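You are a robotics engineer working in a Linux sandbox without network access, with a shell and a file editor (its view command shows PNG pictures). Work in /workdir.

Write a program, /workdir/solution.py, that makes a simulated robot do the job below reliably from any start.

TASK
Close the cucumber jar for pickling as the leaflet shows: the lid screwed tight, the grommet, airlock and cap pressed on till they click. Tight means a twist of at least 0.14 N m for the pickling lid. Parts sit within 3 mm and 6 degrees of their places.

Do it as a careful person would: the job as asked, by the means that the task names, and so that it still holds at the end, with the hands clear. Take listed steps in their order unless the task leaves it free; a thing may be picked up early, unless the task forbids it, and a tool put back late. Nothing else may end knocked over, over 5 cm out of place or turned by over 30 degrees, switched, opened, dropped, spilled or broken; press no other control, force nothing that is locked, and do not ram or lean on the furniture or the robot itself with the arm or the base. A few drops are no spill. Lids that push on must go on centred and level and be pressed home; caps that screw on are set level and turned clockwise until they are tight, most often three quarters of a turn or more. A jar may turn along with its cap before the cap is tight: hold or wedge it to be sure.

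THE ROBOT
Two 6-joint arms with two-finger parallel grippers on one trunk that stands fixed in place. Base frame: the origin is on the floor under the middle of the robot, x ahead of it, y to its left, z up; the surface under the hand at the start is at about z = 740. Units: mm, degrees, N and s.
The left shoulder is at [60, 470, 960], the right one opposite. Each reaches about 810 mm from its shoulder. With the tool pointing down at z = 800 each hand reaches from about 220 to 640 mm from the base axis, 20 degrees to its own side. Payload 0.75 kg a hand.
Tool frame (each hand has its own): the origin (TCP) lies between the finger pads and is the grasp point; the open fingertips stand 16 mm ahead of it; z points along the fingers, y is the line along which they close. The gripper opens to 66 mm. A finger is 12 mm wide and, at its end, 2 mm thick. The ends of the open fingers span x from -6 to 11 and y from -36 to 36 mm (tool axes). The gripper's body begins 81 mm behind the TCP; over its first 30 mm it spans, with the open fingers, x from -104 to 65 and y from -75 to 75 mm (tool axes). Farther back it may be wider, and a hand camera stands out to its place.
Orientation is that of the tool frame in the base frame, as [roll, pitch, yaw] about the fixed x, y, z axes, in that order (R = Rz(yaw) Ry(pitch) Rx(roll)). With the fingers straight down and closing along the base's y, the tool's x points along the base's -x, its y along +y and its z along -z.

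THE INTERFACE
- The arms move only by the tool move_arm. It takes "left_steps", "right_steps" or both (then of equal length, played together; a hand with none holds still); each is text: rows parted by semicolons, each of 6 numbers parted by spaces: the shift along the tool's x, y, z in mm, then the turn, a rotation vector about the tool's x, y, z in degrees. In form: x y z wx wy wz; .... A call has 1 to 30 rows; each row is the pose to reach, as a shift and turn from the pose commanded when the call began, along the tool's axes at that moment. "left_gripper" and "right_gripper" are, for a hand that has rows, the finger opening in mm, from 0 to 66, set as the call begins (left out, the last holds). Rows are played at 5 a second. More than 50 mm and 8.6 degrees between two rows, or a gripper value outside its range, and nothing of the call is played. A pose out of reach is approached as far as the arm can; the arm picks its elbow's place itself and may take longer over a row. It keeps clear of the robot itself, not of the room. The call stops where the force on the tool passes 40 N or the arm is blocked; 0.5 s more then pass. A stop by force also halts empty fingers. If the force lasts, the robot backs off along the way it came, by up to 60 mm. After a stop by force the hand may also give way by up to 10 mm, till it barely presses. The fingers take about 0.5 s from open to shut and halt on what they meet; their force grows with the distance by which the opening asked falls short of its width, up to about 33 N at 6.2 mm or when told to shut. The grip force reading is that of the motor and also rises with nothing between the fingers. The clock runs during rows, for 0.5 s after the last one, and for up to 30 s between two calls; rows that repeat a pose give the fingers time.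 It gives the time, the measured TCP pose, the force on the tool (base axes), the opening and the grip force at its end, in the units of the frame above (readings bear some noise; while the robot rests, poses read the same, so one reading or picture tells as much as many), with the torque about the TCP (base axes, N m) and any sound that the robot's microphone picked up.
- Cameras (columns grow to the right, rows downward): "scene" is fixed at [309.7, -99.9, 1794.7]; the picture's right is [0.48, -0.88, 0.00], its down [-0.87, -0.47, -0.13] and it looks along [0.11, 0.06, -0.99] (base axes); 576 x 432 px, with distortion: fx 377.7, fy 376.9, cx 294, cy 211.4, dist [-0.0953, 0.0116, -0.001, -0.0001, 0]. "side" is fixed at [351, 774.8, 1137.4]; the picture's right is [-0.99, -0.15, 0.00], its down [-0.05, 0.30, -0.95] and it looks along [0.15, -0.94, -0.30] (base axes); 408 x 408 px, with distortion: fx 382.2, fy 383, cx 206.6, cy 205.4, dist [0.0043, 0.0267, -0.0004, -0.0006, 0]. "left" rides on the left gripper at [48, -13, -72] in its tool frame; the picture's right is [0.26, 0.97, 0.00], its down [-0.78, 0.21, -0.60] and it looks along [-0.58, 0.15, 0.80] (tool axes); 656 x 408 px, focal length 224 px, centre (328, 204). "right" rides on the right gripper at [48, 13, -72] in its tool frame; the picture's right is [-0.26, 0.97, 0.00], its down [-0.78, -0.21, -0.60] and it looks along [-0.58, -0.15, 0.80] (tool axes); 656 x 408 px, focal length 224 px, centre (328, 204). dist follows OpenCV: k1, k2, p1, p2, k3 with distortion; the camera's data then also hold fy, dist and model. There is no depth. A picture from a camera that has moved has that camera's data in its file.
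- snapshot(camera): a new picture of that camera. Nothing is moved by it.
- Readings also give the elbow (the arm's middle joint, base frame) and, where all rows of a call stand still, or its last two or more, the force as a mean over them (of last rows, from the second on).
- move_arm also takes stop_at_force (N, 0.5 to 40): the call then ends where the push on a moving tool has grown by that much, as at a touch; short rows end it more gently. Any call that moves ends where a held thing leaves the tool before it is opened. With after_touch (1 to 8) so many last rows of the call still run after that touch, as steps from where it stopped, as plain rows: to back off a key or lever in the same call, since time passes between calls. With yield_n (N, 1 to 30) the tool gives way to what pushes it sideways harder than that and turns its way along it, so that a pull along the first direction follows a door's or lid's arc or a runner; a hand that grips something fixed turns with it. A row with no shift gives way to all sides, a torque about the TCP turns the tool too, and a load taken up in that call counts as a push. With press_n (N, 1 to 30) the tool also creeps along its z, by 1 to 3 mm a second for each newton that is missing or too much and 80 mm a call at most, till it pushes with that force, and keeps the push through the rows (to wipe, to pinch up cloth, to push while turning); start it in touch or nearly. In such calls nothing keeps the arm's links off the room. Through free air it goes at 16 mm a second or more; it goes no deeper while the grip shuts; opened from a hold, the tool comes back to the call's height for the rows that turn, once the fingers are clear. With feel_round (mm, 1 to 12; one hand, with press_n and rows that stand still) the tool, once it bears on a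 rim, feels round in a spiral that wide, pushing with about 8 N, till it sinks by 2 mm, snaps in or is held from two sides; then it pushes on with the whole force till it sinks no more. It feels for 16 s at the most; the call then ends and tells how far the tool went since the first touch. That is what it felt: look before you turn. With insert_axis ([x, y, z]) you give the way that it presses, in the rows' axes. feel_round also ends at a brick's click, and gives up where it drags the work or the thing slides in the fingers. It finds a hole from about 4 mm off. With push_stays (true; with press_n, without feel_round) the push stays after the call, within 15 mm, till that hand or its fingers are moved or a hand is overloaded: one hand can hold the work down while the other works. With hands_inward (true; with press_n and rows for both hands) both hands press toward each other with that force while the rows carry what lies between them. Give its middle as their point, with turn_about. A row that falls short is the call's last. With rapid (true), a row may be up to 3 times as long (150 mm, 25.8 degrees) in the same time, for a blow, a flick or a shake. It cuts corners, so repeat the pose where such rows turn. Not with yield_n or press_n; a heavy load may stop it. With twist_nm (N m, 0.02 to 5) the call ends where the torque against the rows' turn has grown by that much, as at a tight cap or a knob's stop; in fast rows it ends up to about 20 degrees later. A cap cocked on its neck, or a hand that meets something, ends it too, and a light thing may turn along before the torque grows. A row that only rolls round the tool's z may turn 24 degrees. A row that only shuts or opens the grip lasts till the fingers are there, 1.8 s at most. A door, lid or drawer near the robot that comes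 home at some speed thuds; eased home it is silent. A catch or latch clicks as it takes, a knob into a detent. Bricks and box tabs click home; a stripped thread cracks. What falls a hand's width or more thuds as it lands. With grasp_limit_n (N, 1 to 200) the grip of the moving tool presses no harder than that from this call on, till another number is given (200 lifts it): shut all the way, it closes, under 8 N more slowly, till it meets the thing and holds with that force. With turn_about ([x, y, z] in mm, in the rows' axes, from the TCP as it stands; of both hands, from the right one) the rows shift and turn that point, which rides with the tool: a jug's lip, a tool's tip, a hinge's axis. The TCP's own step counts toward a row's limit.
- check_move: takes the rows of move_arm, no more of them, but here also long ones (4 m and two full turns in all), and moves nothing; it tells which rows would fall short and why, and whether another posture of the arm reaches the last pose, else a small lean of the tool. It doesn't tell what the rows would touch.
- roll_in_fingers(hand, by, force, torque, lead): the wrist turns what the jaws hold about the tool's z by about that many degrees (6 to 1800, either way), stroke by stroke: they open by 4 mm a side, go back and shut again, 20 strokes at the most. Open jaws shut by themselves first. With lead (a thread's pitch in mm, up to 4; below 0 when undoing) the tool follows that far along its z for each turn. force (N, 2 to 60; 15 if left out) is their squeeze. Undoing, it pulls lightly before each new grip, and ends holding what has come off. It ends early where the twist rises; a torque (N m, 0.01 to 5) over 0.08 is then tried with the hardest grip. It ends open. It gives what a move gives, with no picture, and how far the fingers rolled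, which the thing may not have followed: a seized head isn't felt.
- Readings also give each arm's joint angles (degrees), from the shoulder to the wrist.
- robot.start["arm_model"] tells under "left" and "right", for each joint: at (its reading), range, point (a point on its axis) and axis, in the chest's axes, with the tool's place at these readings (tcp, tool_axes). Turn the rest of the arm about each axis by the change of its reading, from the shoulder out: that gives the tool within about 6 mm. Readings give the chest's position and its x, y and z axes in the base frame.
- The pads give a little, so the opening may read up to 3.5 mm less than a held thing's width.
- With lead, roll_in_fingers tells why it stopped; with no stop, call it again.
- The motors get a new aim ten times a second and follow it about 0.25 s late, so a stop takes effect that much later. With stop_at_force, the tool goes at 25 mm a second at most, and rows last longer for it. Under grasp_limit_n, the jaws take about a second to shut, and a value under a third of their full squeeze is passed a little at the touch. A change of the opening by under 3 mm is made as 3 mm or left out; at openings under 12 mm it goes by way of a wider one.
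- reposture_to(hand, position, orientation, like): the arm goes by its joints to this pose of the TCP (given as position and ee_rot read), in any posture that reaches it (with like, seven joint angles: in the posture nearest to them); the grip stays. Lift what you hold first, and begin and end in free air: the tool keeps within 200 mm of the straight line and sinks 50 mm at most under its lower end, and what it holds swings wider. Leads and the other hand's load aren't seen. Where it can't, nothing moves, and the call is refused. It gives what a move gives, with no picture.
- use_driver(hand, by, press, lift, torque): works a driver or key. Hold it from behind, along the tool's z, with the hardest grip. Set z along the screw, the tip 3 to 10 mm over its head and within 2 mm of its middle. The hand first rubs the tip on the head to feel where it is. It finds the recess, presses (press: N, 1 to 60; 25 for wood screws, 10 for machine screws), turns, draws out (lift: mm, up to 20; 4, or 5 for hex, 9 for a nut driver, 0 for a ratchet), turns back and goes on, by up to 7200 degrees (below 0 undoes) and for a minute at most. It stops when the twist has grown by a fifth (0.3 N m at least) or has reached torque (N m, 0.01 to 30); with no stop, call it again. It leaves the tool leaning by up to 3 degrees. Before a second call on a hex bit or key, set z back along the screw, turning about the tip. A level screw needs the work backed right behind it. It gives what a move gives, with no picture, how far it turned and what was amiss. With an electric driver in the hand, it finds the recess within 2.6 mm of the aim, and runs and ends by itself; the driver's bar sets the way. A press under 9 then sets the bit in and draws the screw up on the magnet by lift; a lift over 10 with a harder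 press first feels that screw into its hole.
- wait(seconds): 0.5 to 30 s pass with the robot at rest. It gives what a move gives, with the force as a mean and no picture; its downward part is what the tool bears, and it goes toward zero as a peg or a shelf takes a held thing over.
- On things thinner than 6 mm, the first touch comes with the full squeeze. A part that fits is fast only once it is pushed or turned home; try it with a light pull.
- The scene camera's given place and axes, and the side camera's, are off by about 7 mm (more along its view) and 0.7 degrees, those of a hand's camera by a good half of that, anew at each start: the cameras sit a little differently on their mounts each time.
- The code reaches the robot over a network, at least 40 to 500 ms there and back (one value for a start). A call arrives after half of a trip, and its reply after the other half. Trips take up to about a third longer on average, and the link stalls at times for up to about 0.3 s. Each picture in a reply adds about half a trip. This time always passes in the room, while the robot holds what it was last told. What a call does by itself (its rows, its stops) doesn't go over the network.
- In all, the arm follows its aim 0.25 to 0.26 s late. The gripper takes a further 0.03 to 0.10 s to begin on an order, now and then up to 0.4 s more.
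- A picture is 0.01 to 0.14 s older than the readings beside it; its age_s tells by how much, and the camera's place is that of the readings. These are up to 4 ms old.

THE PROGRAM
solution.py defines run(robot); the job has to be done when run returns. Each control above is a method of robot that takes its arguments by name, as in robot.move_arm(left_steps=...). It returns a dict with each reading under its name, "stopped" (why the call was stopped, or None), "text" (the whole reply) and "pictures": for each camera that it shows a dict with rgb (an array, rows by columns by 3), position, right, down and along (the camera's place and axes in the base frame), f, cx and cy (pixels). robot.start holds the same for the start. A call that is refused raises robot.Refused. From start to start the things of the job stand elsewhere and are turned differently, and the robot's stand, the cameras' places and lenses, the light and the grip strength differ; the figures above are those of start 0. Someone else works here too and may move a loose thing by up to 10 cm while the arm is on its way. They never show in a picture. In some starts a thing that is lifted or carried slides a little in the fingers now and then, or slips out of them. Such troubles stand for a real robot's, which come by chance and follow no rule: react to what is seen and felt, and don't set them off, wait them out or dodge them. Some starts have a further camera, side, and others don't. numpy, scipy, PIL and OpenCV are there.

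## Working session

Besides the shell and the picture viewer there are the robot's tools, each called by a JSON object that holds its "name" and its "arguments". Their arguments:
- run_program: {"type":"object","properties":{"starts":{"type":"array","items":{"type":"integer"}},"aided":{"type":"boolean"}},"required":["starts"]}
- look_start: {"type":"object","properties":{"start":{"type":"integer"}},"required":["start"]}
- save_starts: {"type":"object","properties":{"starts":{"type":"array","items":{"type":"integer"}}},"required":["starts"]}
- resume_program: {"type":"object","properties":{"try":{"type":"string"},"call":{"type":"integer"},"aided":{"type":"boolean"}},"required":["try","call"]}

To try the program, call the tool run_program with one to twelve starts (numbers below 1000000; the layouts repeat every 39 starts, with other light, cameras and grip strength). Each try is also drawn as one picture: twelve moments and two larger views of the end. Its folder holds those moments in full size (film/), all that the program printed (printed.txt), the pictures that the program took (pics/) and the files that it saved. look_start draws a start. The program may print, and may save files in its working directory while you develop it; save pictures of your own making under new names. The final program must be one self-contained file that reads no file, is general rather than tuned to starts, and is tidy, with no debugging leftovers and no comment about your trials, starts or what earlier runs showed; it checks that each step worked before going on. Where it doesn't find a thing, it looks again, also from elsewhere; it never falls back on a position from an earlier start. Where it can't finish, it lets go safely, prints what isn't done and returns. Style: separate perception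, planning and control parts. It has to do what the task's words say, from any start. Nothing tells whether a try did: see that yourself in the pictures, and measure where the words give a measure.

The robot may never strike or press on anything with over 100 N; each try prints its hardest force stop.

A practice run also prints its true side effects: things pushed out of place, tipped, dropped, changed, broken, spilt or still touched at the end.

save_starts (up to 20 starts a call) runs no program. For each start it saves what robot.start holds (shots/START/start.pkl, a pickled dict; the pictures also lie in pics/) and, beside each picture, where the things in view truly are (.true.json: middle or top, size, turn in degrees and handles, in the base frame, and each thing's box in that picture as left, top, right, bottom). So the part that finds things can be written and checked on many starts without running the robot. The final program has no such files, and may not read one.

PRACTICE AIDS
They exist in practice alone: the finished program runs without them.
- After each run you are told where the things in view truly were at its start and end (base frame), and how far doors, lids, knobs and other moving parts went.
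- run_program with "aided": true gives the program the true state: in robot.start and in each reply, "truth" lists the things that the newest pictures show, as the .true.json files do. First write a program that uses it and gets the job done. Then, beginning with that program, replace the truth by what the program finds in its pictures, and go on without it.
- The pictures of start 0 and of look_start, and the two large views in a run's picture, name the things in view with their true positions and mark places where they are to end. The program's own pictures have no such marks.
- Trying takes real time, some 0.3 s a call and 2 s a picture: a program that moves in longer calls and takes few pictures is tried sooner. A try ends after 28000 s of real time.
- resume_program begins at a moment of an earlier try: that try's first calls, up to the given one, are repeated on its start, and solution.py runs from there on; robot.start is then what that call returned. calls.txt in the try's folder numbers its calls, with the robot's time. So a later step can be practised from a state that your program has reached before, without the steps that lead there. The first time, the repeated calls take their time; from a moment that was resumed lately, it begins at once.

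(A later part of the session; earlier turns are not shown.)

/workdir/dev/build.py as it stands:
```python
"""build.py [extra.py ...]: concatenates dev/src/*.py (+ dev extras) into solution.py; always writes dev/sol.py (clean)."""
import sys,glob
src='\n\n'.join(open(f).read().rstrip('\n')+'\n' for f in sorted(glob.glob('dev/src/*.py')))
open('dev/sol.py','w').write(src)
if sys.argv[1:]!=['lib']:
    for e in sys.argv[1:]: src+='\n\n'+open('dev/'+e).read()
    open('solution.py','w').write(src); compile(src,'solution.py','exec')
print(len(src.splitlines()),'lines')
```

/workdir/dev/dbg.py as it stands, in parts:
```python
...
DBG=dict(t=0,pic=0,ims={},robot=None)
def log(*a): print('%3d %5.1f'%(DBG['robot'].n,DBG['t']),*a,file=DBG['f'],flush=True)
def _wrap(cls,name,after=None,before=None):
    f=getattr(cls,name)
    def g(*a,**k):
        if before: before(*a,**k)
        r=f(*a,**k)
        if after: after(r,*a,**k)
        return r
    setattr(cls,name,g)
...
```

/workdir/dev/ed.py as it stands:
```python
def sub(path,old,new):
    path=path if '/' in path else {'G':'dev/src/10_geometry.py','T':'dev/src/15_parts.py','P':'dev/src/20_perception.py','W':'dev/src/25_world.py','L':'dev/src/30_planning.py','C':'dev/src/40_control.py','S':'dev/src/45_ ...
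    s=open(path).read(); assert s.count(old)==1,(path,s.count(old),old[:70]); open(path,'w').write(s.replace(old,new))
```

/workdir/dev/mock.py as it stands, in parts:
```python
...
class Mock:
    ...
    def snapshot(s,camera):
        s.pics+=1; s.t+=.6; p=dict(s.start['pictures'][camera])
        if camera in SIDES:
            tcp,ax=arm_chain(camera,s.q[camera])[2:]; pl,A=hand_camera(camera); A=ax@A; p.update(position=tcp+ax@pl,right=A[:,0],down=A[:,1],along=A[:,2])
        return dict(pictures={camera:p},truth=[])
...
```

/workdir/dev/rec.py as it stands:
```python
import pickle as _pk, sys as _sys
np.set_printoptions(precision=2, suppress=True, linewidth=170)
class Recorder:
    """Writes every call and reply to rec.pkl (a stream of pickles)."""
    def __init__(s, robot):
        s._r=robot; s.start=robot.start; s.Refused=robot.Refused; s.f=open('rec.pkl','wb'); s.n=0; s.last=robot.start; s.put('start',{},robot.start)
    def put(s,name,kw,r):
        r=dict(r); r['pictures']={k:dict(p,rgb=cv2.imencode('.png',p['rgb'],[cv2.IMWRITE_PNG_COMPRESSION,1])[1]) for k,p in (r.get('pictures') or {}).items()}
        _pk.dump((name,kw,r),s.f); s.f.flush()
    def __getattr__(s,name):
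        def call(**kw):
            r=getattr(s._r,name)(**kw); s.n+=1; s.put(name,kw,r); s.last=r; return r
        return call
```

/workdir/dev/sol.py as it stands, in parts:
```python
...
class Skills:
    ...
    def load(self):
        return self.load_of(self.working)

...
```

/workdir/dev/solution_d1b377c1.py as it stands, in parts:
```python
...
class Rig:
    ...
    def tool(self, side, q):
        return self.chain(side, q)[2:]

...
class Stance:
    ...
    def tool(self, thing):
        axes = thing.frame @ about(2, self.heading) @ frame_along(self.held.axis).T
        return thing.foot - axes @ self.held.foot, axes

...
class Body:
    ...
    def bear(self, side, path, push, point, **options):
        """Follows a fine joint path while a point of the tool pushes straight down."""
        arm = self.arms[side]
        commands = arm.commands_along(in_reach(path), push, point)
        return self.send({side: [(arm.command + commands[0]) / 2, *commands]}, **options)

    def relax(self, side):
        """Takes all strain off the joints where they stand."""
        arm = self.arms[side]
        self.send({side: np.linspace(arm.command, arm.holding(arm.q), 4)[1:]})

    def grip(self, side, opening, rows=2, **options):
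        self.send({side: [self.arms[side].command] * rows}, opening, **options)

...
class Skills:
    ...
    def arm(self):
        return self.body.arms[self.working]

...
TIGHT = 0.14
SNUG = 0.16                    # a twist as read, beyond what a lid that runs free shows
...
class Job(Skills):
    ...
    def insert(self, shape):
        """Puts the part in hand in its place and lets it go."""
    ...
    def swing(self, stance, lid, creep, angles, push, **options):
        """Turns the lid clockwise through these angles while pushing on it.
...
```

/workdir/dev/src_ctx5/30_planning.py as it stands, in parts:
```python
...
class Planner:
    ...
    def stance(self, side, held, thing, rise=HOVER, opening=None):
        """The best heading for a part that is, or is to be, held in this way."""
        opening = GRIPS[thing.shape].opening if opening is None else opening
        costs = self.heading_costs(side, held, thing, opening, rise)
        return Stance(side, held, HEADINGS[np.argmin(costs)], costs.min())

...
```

View /workdir/runs/070_start271/film.png

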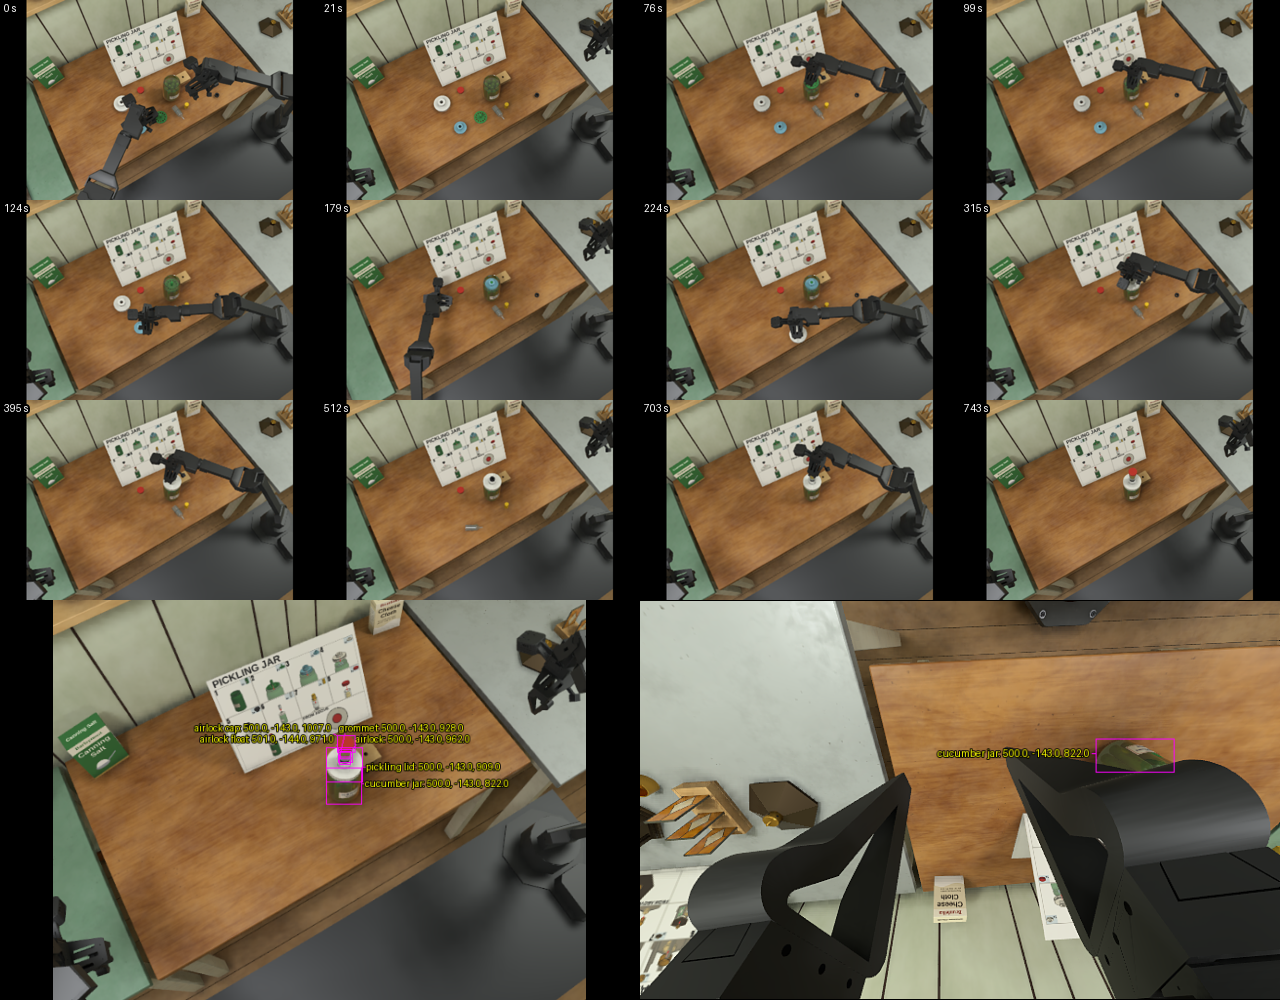

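```bash
cd /workdir && python3 dev/t_drift4.py; grep -n "" runs/061_start260/calls.txt | sed -n '190,262p' | cut -c1-150
```

```text
('lid', 'held3') 151 sum d2 per run 0.23  dw2 0.21 dj2 0.13 tilted 1 yawslip 0.0 big 0
('lid', 'held2') 540 sum d2 per run 1.00  dw2 1.07 dj2 0.90 tilted 7 yawslip 0.1 big 0
('lid', 'open') 83 sum d2 per run 0.10  dw2 0.10 dj2 0.09 tilted 0 yawslip 0.0 big 0
('screw', 'close') 284 sum d2 per run 1.27  dw2 0.81 dj2 0.71 tilted 1 yawslip 0.2 big 0
('screw', 'turn') 264 sum d2 per run 1.44  dw2 2.21 dj2 1.74 tilted 5 yawslip 0.5 big 0
('screw', 'held3') 284 sum d2 per run 0.24  dw2 0.20 dj2 0.07 tilted 4 yawslip 0.2 big 0
('screw', 'open') 284 sum d2 per run 0.36  dw2 0.43 dj2 0.13 tilted 0 yawslip 0.1 big 1
('screw', 'held5') 141 sum d2 per run 0.57  dw2 0.70 dj2 0.73 tilted 0 yawslip 0.3 big 0
('grommet', 'free') 1907 sum d2 per run 0.11  dw2 0.11 dj2 0.06 tilted 1 yawslip 0.0 big 0
('grommet', 'open') 76 sum d2 per run 0.14  dw2 0.14 dj2 0.00 tilted 0 yawslip 0.0 big 1
('airlock', 'held4') 460 sum d2 per run 0.13  dw2 0.04 dj2 0.09 tilted 0 yawslip 0.0 big 0
('airlock', 'held2') 833 sum d2 per run 0.19  dw2 0.14 dj2 0.04 tilted 0 yawslip 0.0 big 0
('airlock', 'held3') 315 sum d2 per run 0.17  dw2 0.11 dj2 0.06 tilted 0 yawslip 0.0 big 0
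('airlock', 'open') 89 sum d2 per run 0.06  dw2 0.10 dj2 0.01 tilted 0 yawslip 0.0 big 0
('later', 'free') 2424 sum d2 per run 0.14  dw2 0.07 dj2 0.07 tilted 0 yawslip 0.0 big 0
('later', 'held2') 1313 sum d2 per run 0.21  dw2 0.21 dj2 0.11 tilted 0 yawslip 0.0 big 0
('later', 'held3') 242 sum d2 per run 0.03  dw2 0.03 dj2 0.00 tilted 0 yawslip 0.0 big 0
('later', 'open') 150 sum d2 per run 0.03  dw2 0.03 dj2 0.00 tilted 0 yawslip 0.0 big 0
190:190 336.6 s move_arm
191:191 337.2 s snapshot
192:192 339.2 s move_arm
193:193 341.1 s move_arm
194:194 341.8 s snapshot
195:195 343.4 s move_arm
196:196 344.6 s move_arm
197:197 345.9 s move_arm
198:198 347.3 s move_arm
199:199 348.6 s move_arm
200:200 350.0 s move_arm
201:201 351.5 s move_arm
202:202 353.0 s move_arm
203:203 354.3 s move_arm
204:204 354.9 s snapshot
205:205 357.8 s move_arm
206:206 359.2 s move_arm
207:207 360.6 s move_arm
208:208 361.8 s move_arm
209:209 363.0 s move_arm
210:210 364.3 s move_arm
211:211 365.9 s move_arm
212:212 367.4 s move_arm
213:213 368.9 s move_arm
214:214 370.3 s move_arm
215:215 370.9 s snapshot
216:216 387.6 s move_arm
217:217 388.2 s snapshot
218:218 390.4 s move_arm
219:219 391.1 s snapshot
220:220 392.9 s move_arm
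221:221 394.7 s move_arm
222:222 396.4 s move_arm
223:223 397.0 s snapshot
224:224 401.5 s move_arm
225:225 402.1 s snapshot
226:226 404.6 s move_arm
227:227 406.1 s move_arm
228:228 406.7 s snapshot
229:229 408.2 s move_arm
230:230 409.5 s move_arm
231:231 410.7 s move_arm
232:232 411.9 s move_arm
233:233 413.2 s move_arm
234:234 414.6 s move_arm
235:235 415.3 s snapshot
236:236 416.8 s move_arm
237:237 417.5 s snapshot
238:238 419.1 s move_arm
239:239 420.3 s move_arm
240:240 421.6 s move_arm
241:241 422.9 s move_arm
242:242 424.2 s move_arm
243:243 425.6 s move_arm
244:244 426.9 s move_arm
245:245 428.3 s move_arm
246:246 429.8 s move_arm
247:247 430.5 s snapshot
248:248 432.8 s move_arm
249:249 434.4 s move_arm
250:250 436.1 s move_arm
251:251 437.7 s move_arm
252:252 439.4 s move_arm
253:253 441.1 s move_arm
254:254 442.7 s move_arm
255:255 444.2 s move_arm
256:256 445.7 s move_arm
257:257 447.1 s move_arm
258:258 449.3 s move_arm
259:259 450.0 s snapshot
260:260 457.9 s move_arm
261:261 461.6 s move_arm
262:262 462.2 s snapshot
```

```bash
cd /workdir && cat > solution.py <<'EOF'
def run(robot):
    for t in robot.snapshot(camera='scene').get('truth') or []:
        if t['name'] in ('cucumber jar','pickle press','pickling weight'): print(t['name'],t['centre'],t['yaw'],t['tilt'])
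EOF
```

```text
(no output)
```

{"name": "resume_program", "arguments": {"try": "061_start260", "call": 259, "aided": true}}

```text
start 260: the program ran to its end; ended at 451 s after 1 calls; force stops 0; side effects: none; picture: runs/075_start260/film.png
truly, at the start (base frame, mm): cucumber jar middle [338.0, 306.0, 822.0], turned -80.0 degrees; pickle press middle [373.0, 134.0, 759.0], turned -51.0 degrees; pickling weight middle [497.0, 345.0, 757.0], turned 53.0 degrees; airlock float middle [562.0, -247.0, 761.0], turned -145.0 degrees; pickling lid middle [518.0, 134.0, 758.0], turned -80.0 degrees; grommet middle [526.0, -103.0, 748.0], turned 114.0 degrees; airlock middle [471.0, -35.0, 757.0], turned 111.0 degrees; airlock cap middle [356.0, -91.0, 746.0], turned 2.0 degrees; airlock block middle [500.0, -200.0, 754.0], turned -90.0 degrees; pickling leaflet middle [738.0, -135.0, 873.0], turned -90.0 degrees
truly, at the end (base frame, mm): cucumber jar middle [337.0, 307.0, 823.0], turned -86.0 degrees; pickle press middle [336.0, 306.0, 881.0], turned -44.0 degrees; pickling weight middle [336.0, 307.0, 883.0], turned 33.0 degrees; airlock float middle [562.0, -247.0, 761.0], turned -145.0 degrees; pickling lid middle [337.0, 307.0, 909.0], turned -169.0 degrees; grommet middle [337.0, 307.0, 928.0], turned -159.0 degrees; airlock middle [337.0, 307.0, 962.0], turned 31.0 degrees; airlock cap middle [356.0, -91.0, 746.0], turned 2.0 degrees
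cucumber jar [337.0, 307.0, 823.0] -86.0 0
pickle press [336.0, 306.0, 881.0] -44.0 0
pickling weight [336.0, 307.0, 883.0] 33.0 0
```

{"name": "resume_program", "arguments": {"try": "061_start260", "call": 327, "aided": true}}

```text
start 260: the program ran to its end; ended at 567 s after 1 calls; force stops 0; side effects: pk cap is still touched; picture: runs/076_start260/film.png
truly, at the start (base frame, mm): cucumber jar middle [338.0, 306.0, 822.0], turned -80.0 degrees; pickle press middle [373.0, 134.0, 759.0], turned -51.0 degrees; pickling weight middle [497.0, 345.0, 757.0], turned 53.0 degrees; airlock float middle [562.0, -247.0, 761.0], turned -145.0 degrees; pickling lid middle [518.0, 134.0, 758.0], turned -80.0 degrees; grommet middle [526.0, -103.0, 748.0], turned 114.0 degrees; airlock middle [471.0, -35.0, 757.0], turned 111.0 degrees; airlock cap middle [356.0, -91.0, 746.0], turned 2.0 degrees; airlock block middle [500.0, -200.0, 754.0], turned -90.0 degrees; pickling leaflet middle [738.0, -135.0, 873.0], turned -90.0 degrees
truly, at the end (base frame, mm): cucumber jar middle [337.0, 307.0, 823.0], turned -86.0 degrees; pickle press middle [336.0, 306.0, 881.0], turned -44.0 degrees; pickling weight middle [336.0, 307.0, 883.0], turned 33.0 degrees; airlock float middle [334.0, 308.0, 971.0], turned -67.0 degrees; pickling lid middle [337.0, 307.0, 909.0], turned -169.0 degrees; grommet middle [337.0, 307.0, 928.0], turned -159.0 degrees; airlock middle [337.0, 307.0, 962.0], turned 31.0 degrees; airlock cap middle [335.0, 306.0, 1015.0], turned 34.0 degrees
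cucumber jar [337.0, 307.0, 823.0] -86.0 0
pickle press [336.0, 306.0, 881.0] -44.0 0
pickling weight [336.0, 307.0, 883.0] 33.0 0
```

```bash
cd /workdir && python3 dev/build.py && md5sum solution.py && tail -32 runs/061_start260/calls.txt | tr '\n' ';'; cat runs/061_start260/printed.txt
```

```text
2451 lines
d1b377c1ecdca0e2bf2808bafce8c350  solution.py
324 560.9 s snapshot;325 563.0 s move_arm;326 564.4 s move_arm;327 565.0 s snapshot;328 566.9 s move_arm;329 568.1 s move_arm;330 569.4 s move_arm;331 570.6 s move_arm;332 572.2 s move_arm;333 572.9 s snapshot;334 574.7 s move_arm;335 576.1 s move_arm;336 577.5 s move_arm;337 578.1 s snapshot;338 580.4 s move_arm;339 581.9 s move_arm;340 583.1 s move_arm;341 584.4 s move_arm;342 585.7 s move_arm;343 586.9 s move_arm;344 588.6 s move_arm;345 590.2 s move_arm;346 591.9 s move_arm;347 593.5 s move_arm;348 595.2 s move_arm;349 596.7 s move_arm;350 598.1 s move_arm;351 599.5 s move_arm;352 600.1 s snapshot;353 601.9 s move_arm;354 603.4 s move_arm;355 605.8 s move_arm;press: in place
weight: in place
lid: tight, with a twist of 0.66 N m read at the wrist
lid: in place
grommet: in place
airlock: in place
float: in place
cap: in place
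```

```bash
cd /workdir && cat dev/src/15_parts.py; cat dev/t_float.py
```

```text
TABLE_Z = 740.0


@dataclass(frozen=True)
class Shape:
    """A round part: its section as (radius, height) corners, and the range of its colour.

    The colour is given against the table's wood, as lowest and highest values of
    log(red / green), log(blue / green) and log(green). Rings are further circles that show
    as edges; of a clear part only they and the flanks do. Haze is how broad its contour looks.
    Leans are the angles from upright at which it can rest on the table, the usual one first.
    Bore is the radius of a hollow in the underside, for parts whose two ends are alike in outline.
    """
    name: str
    profile: tuple
    colour: tuple
    rings: tuple = ()
    clear: bool = False
    haze: float = 0.0
    leans: tuple = (0,)
    bore: float = 0.0

    @property
    def radius(self):
        return max(r for r, _ in self.profile)

    @property
    def height(self):
        return max(z for _, z in self.profile)


WOOD_COLOUR = ((-0.15, -0.2, -1.0), (0.15, 0.24, 0.5))
WHITE_COLOUR = ((-0.42, 0.26, 0.25), (-0.2, 0.55, 1.2))
JAR = Shape("jar", ((0, 0), (47, 0), (47, 125), (41.5, 148), (41.5, 165), (38, 165),
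                    (38, 121), (0, 121)),
            ((-0.55, -0.25, -0.9), (-0.22, 0.24, 0.25)),
            rings=((38, 165), (41.5, 165), (43.5, 126.5)), clear=True)
PRESS = Shape("press", ((0, 0), (36, 0), (36, 3), (6.7, 3), (6.7, 36), (5, 38.5), (0, 38.5)),
              ((-1.4, -0.45, -1.0), (-0.58, 0.22, 0.7)), leans=(0, 131))
WEIGHT = Shape("weight", ((7.3, 0), (34, 0), (34, 13.3), (14.7, 13.3), (14.7, 33.7), (7.3, 33.7)),
               ((-0.9, 0.35, -0.8), (-0.45, 0.7, 0.9)), leans=(0, 133))
LID = Shape("lid", ((8.1, 0), (46.4, 0), (46.4, 17.2), (20.5, 17.2), (20.5, 35.5), (8.1, 35.5)),
            ((-0.42, 0.26, 0.1), (-0.2, 0.55, 1.2)), leans=(0, 180))
GROMMET = Shape("grommet", ((5.2, 0), (7.6, 0), (7.6, 8.2), (12.8, 8.2), (12.8, 16.5), (6.5, 16.5),
                            (5.2, 15.1)),
                ((-0.45, 0.2, -2.6), (-0.05, 0.65, -0.6)), leans=(0, 57, 90, 180))
AIRLOCK = Shape("airlock", ((0, 0), (3.2, 0), (4.2, 2), (4.2, 17.5), (16.5, 30.5), (16.5, 92.3),
                            (14.5, 92.3), (14.5, 31.5), (0, 31.5)),
                ((-0.42, 0.22, -0.4), (-0.15, 0.52, 0.42)),
                rings=((16.8, 59.6), (16.8, 60.9)), haze=1.0, leans=(90, 180))
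FLOAT = Shape("float", ((0, 0), (11.5, 0), (11.5, 39.4), (9.5, 41.6), (0, 41.6)),
              ((-0.4, -1.8, -1.1), (0.1, -0.32, 1.0)), leans=(0, 90, 180), bore=8.5)
CAP = Shape("cap", ((0, 10), (17.7, 10), (17.7, 0), (20, 0), (20, 10.5), (18.8, 12), (0, 12)),
            ((0.22, 0.1, -1.3), (1.3, 0.6, 0.6)), leans=(0, 90, 180), bore=17.7)
BLOCK = Shape("block", ((0, 0), (45, 0), (45, 28), (0, 28)),     # a cylinder round its corners
              ((-0.27, -0.03, 0.3), (-0.08, 0.2, 0.9)))
PARTS = (PRESS, WEIGHT, LID, GROMMET, AIRLOCK, FLOAT, CAP)


@dataclass(frozen=True)
class Thing:
    """A part in a pose: the middle of its underside and the direction of its axis."""
    shape: Shape
    foot: np.ndarray
    axis: np.ndarray = field(default_factory=UP.copy)

    def at(self, height):
        return self.foot + height * self.axis

    @property
    def middle(self):
        return self.at(self.shape.height / 2)

    @property
    def lying(self):
        return abs(self.axis[2]) < 0.95

    @property
    def frame(self):
        """Axes round its own one that change little when it is turned a little on the table."""
        if self.lying:
            return about(2, bearing(self.axis)) @ about(1, angle_between(self.axis, UP))
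        return frame_along(self.axis)

    def moved(self, shift):
        return replace(self, foot=self.foot + shift)

    def carried(self, place, axes):
        """This thing, given in a frame with that place and those axes, in the outer frame."""
        return Thing(self.shape, place + axes @ self.foot, axes @ self.axis)

    def seen_from(self, place, axes):
        return self.carried(-place @ axes, axes.T)

    def points(self, radius, height, angle):
        local = np.stack(np.broadcast_arrays(radius * np.cos(angle), radius * np.sin(angle),
                                             height), axis=-1)
        return self.foot + local @ frame_along(self.axis).T

    def hull(self, count=12):
        """Points round each corner of the section."""
        radius, height = np.array(self.shape.profile, float).T[:, :, None]
        return self.points(radius, height, np.linspace(0, 2 * np.pi, count, endpoint=False))


def resting(shape, xy=(0.0, 0.0), axis=UP):
    """The part on the table, its middle over xy."""
    thing = Thing(shape, -axis * shape.height / 2, axis)
    return thing.moved(np.r_[xy[0], xy[1], TABLE_Z - thing.hull(72)[..., 2].min()])


def table_poses(shape, leans, xy=(0.0, 0.0), count=24):
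    """The part on the table at each of these leans, in so many headings."""
    return [resting(shape, xy, about(2, heading) @ about(1, lean)[:, 2]) for lean in leans
            for heading in np.arange(count if lean % 180 else 1) * 360 / count]
"""t_float.py run-prefix..: the float's true offset from the airlock before release, after it and at the end."""
import sys,glob,pickle,re,numpy as np
for run in sorted(sum((glob.glob(f'/workdir/runs/{p}*') for p in sys.argv[1:]),[])):
    try: f=open(run+'/rec.pkl','rb')
    except Exception: continue
    T={};H=[]
    while True:
        try: n,kw,r=pickle.load(f)
        except Exception: break
        for t in r.get('truth') or []: T[t['name']]=t
        H.append((T.get('airlock float'),T.get('airlock')))
    log=open(run+'/log.txt').read().splitlines()
    a=[i for i,l in enumerate(log) if 'CHECKPOINT float' in l]; b=[i for i,l in enumerate(log) if 'CHECKPOINT cap' in l]
    if not b: continue
    part=log[a[0]:b[0]]; lv=max(i for i,l in enumerate(part) if 'LEAVE' in l)
    op=next(int(l.split()[0]) for l in part[lv:] if ' mv ' in l and float(re.search(r' g ([\d.]+)',l).group(1))>25)
    off=[l.split('off')[1] for l in part if ' off ' in l and int(l.split()[0])<op][-1]
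    d=lambda n:(np.array(H[n][0]['centre'])-H[n][1]['centre'])[:2].astype(int)
    fit=[l for l in part if ' float ' in l and 'fit' in l]
    held=[l for l in fit if int(l.split()[0])<op][-1]
    print(run[-12:],'aim',off.ljust(18),'held',d(op-1),'t',H[op-1][0]['tilt'],'open',d(op),'ck',d(int(log[b[0]].split()[0])),'end',d(len(H)-1),'| heldfit',held.split(' d ')[1].split('foot')[0],'| seen',fit[-1].split('float')[1].split(']')[0])
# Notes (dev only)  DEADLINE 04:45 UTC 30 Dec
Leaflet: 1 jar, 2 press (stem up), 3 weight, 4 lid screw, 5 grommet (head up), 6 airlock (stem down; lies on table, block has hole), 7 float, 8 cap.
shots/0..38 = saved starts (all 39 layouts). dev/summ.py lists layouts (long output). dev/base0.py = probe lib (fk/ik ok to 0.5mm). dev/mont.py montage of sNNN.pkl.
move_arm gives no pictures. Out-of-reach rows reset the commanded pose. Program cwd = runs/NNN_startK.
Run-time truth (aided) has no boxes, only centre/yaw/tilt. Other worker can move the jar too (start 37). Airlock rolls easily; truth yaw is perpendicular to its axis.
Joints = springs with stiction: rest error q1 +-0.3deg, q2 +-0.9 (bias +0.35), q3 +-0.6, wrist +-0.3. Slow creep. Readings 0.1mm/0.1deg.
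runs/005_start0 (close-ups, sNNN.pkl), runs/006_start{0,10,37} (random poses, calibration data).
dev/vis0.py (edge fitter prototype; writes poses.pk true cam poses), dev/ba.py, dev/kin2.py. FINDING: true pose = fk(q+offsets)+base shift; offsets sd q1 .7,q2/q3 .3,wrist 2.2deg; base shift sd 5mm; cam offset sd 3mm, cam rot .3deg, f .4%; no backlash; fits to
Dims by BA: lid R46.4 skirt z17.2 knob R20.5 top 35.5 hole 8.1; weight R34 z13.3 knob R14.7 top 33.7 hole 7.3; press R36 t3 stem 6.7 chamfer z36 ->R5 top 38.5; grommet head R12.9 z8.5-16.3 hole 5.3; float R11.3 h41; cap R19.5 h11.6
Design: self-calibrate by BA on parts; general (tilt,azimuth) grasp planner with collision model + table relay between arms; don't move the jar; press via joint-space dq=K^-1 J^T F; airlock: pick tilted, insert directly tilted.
runs/008_start0: s0-4 finger openings 66,50,34,18,0; s5-9 side views lid,weight,grommet,press,airlock; s10-19 gripper; s20-22 jar; s23 airlock. Stiffness Nm/rad ~ q1 86,q2 265,q3 120-150,q5 100 (dev/stiff.py). Plain Cartesian push gives 40-100% lateral force. 
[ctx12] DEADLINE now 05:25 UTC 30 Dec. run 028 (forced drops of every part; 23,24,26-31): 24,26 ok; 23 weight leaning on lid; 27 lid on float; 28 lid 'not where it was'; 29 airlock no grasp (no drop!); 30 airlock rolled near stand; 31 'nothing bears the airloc
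[ctx12] applied: Obstacle (block box), propped identify, regrasp after trouble (put_aside with doubt), look_down inward, tightness>-2. Swivel search unreliable -> dropped. Flips (lid 180, press 131, weight 133) not handled. next: run 029 natural 29,32-38
run 029 (29,32-38 natural, aided for logging): 8/8, no side effects. [ctx13] examine recovered troubles, tidy, then final unaided
[ctx13] tidied long lines, float false alarm fixed. run 030 = 39-46 aided debug
run 030: 7/8; 44 failed (jar moved 96 mm, not found again; press still held at end)
overexposed hand cameras: 44 left (blind), 1071/1016 right (moderate): 3 of 139 starts (dev/t_expo.py). shots saved for 1000-1099 (do not use as final new starts)
applied: dazzled hand excluded, withdraw fixed. run 031 = 44,1071,1016,47-51
run 036 (44,1071,1016,47-51): 8/8; float up to 2.8 mm off (1071)
dev/t_tr.py PREFIX = troubles per run (always pipe through cut/head); dev/t_float.py = float offsets (rms 1.2 mm, left as is)
[ctx14] applied through_mouth for float; next debug batch 52-59
run 037 (52-59 aided for logging): 8/8
```

```bash
cd /workdir && cat dev/x259.py; python3 - <<'EOF'
import pickle,numpy as np
res=pickle.load(open('/tmp/drift3.pkl','rb'))
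for run,rows in res:
    on=False
    for j,(i,nm,k,T,r,L) in enumerate(rows):
        s=' '.join(L)
        if 'SCREW' in s: on=True
        if 'CHECKPOINT grommet' in s: break
        if on and nm=='move_arm' and T[0,4]>0:
            side='left' if 'left_steps' in k else 'right'
            nxt=rows[min(j+2,len(rows)-1)][3]
            print(run,i,'tilt',T[0,4],'w',(T[1,:2]-T[0,:2]),'two later',(nxt[1,:2]-nxt[0,:2]),nxt[0,4],'F',r[side+'_ft_force'],k[side+'_steps'],'tw' if 'twist_nm' in k else '',r.get('stopped') and 'STOP')
EOF
```

```text
def rebuilt(robot,run_name,stack,working):
    import glob,json
    from PIL import Image
    def view_of(f):
        j=json.load(open(f[:-4]+'.json')); j['rgb']=np.array(Image.open(f).convert('RGB')); cam=f[:-4].split('_')[-1]; v=View(cam,j)
        if cam in SIDES:
            p,a=hand_camera(cam); axes=v.given_axes@a.T; v.q=arm_joints(cam,v.given_place-axes@p,axes); v.opening=65.9
        return v
    r=begin(robot); job=Job(r); w=job.world
    log('START heard',robot.start.get('heard'),'|',robot.start.get('text','')[:300].replace('\n',' / '))
    fs=[f for f in sorted(glob.glob('/workdir/runs/%s/pics/*.png'%run_name)) if '/000_' not in f]
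    views=[view_of(f) for f in fs[:11]]; w.calibrate(views); job.views={v.camera:v for v in views}; DBG['on']=1
    w.put(w.search(table_poses(JAR,JAR.leans[:1]),views))
    w.obstacles=list(filter(None,(find_leaflet(job.views['scene'],w.others()),find_block(views,w.others()))))
    w.marks=type(w.marks)()
    for s in stack:
        w.put(Thing(s,w.things[JAR].foot*LEVEL+(TABLE_Z+SEATS[s].home)*UP)); w.stack.append(s)
    job.working=working
    return job
038_start64 180 tilt 1.0 w [ 0. -2.] two later [ 0. -1.] 0.0 F [-8.5, 6.6, 8.6] 11 tw None
038_start64 181 tilt 1.0 w [ 0. -2.] two later [ 0. -1.] 0.0 F [-2.1, 1.6, 3.1] 3  None
038_start64 204 tilt 1.0 w [ 1. -2.] two later [ 1. -1.] 0.0 F [-7.6, 5.4, 10.0] 11 tw None
039_start64 115 tilt 1.0 w [ 0. -1.] two later [-2.  0.] 0.0 F [-8.5, 6.5, 10.9] 11 tw None
039_start64 116 tilt 1.0 w [ 0. -2.] two later [-2.  0.] 0.0 F [-7.4, 6.3, 3.5] 3  None
039_start64 125 tilt 1.0 w [-1. -1.] two later [-2. -1.] 0.0 F [-8.2, 5.5, 10.1] 11 tw None
039_start64 126 tilt 1.0 w [-1. -1.] two later [-2. -1.] 0.0 F [-1.2, 1.4, 5.1] 3  None
039_start64 155 tilt 1.0 w [-2.  0.] two later [-2.  1.] 0.0 F [-7.9, 7.8, 9.6] 11 tw None
039_start64 156 tilt 1.0 w [-2.  0.] two later [-2.  1.] 0.0 F [-5.7, 3.8, 2.6] 3  None
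048_start88 219 tilt 1.0 w [0. 0.] two later [0. 0.] 0.0 F [0.7, 2.0, 0.5] 4  None
```

```bash
cd /workdir && python3 - <<'EOF'
import sys; sys.path.insert(0,'dev')
from ed import sub
sub('J','''                snug = twists[-1] > SNUG
        self.body.relax(stance.side)
        self.body.grip(stance.side, stance.grip.opening)
''','''                snug = twists[-1] > SNUG
        self.settle(stance)
        self.body.grip(stance.side, stance.grip.opening)
''')
sub('J','''    def stroke(self, stance, span, creep, twists):
''','''    def settle(self, stance):
        """Pushes the jar flat by its lid: let go while tipped, it would jolt what lies in it."""
        self.body.bear(stance.side, [self.arm.q] * 3, FIRM_PUSH, stance.pinch)
        self.body.relax(stance.side)

    def stroke(self, stance, span, creep, twists):
''')
sub('J','''            angle, stopped = self.swing(stance, lid, creep, angles, 6, twist_nm=TIGHT)
''','''            angle, stopped = self.swing(stance, lid, creep, angles, LIGHT_PUSH, twist_nm=TIGHT)
''')
sub('J','''                angle, _ = self.swing(stance, lid, creep, angle + np.linspace(3, 11, 4), 14)
''','''                angle, _ = self.swing(stance, lid, creep, angle + np.linspace(3, 11, 4), FIRM_PUSH)
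''')
sub('J','''THREAD_PITCH = 6.0
''','''LIGHT_PUSH, FIRM_PUSH = 6, 14  # on the lid while it is turned
THREAD_PITCH = 6.0
''')
EOF
cat > dev/x_settle.py <<'EOF'
def _rel(tag):
    T={t['name']:t for t in DBG['robot'].last.get('truth') or []}
    if 'cucumber jar' in T and 'pickling weight' in T:
        j=T['cucumber jar']; log('REL',tag,'jar',j['centre'],j['tilt'],*[(np.array(T[n]['centre'])-j['centre'])[:2] for n in ('pickle press','pickling weight') if n in T])
def _b4(j,s): DBG['p0']=j.tool()[0]; DBG['F0']=j.arm.force.copy(); _rel('before')
def _aft(r,j,s): log('SETTLED moved',(j.tool()[0]-DBG['p0']).round(1),'F before',DBG['F0'],'after',j.arm.force); _rel('after')
_wrap(Job,'settle',_aft,_b4)
_wrap(Job,'stroke',lambda r,*a:_rel('open'))
EOF
python3 dev/build.py rec.py dbg.py x_settle.py; du -sh runs; df -h /workdir | tail -1
```

```text
2564 lines
13G	runs
/dev/vda        252G   16G   66G  20% /
```

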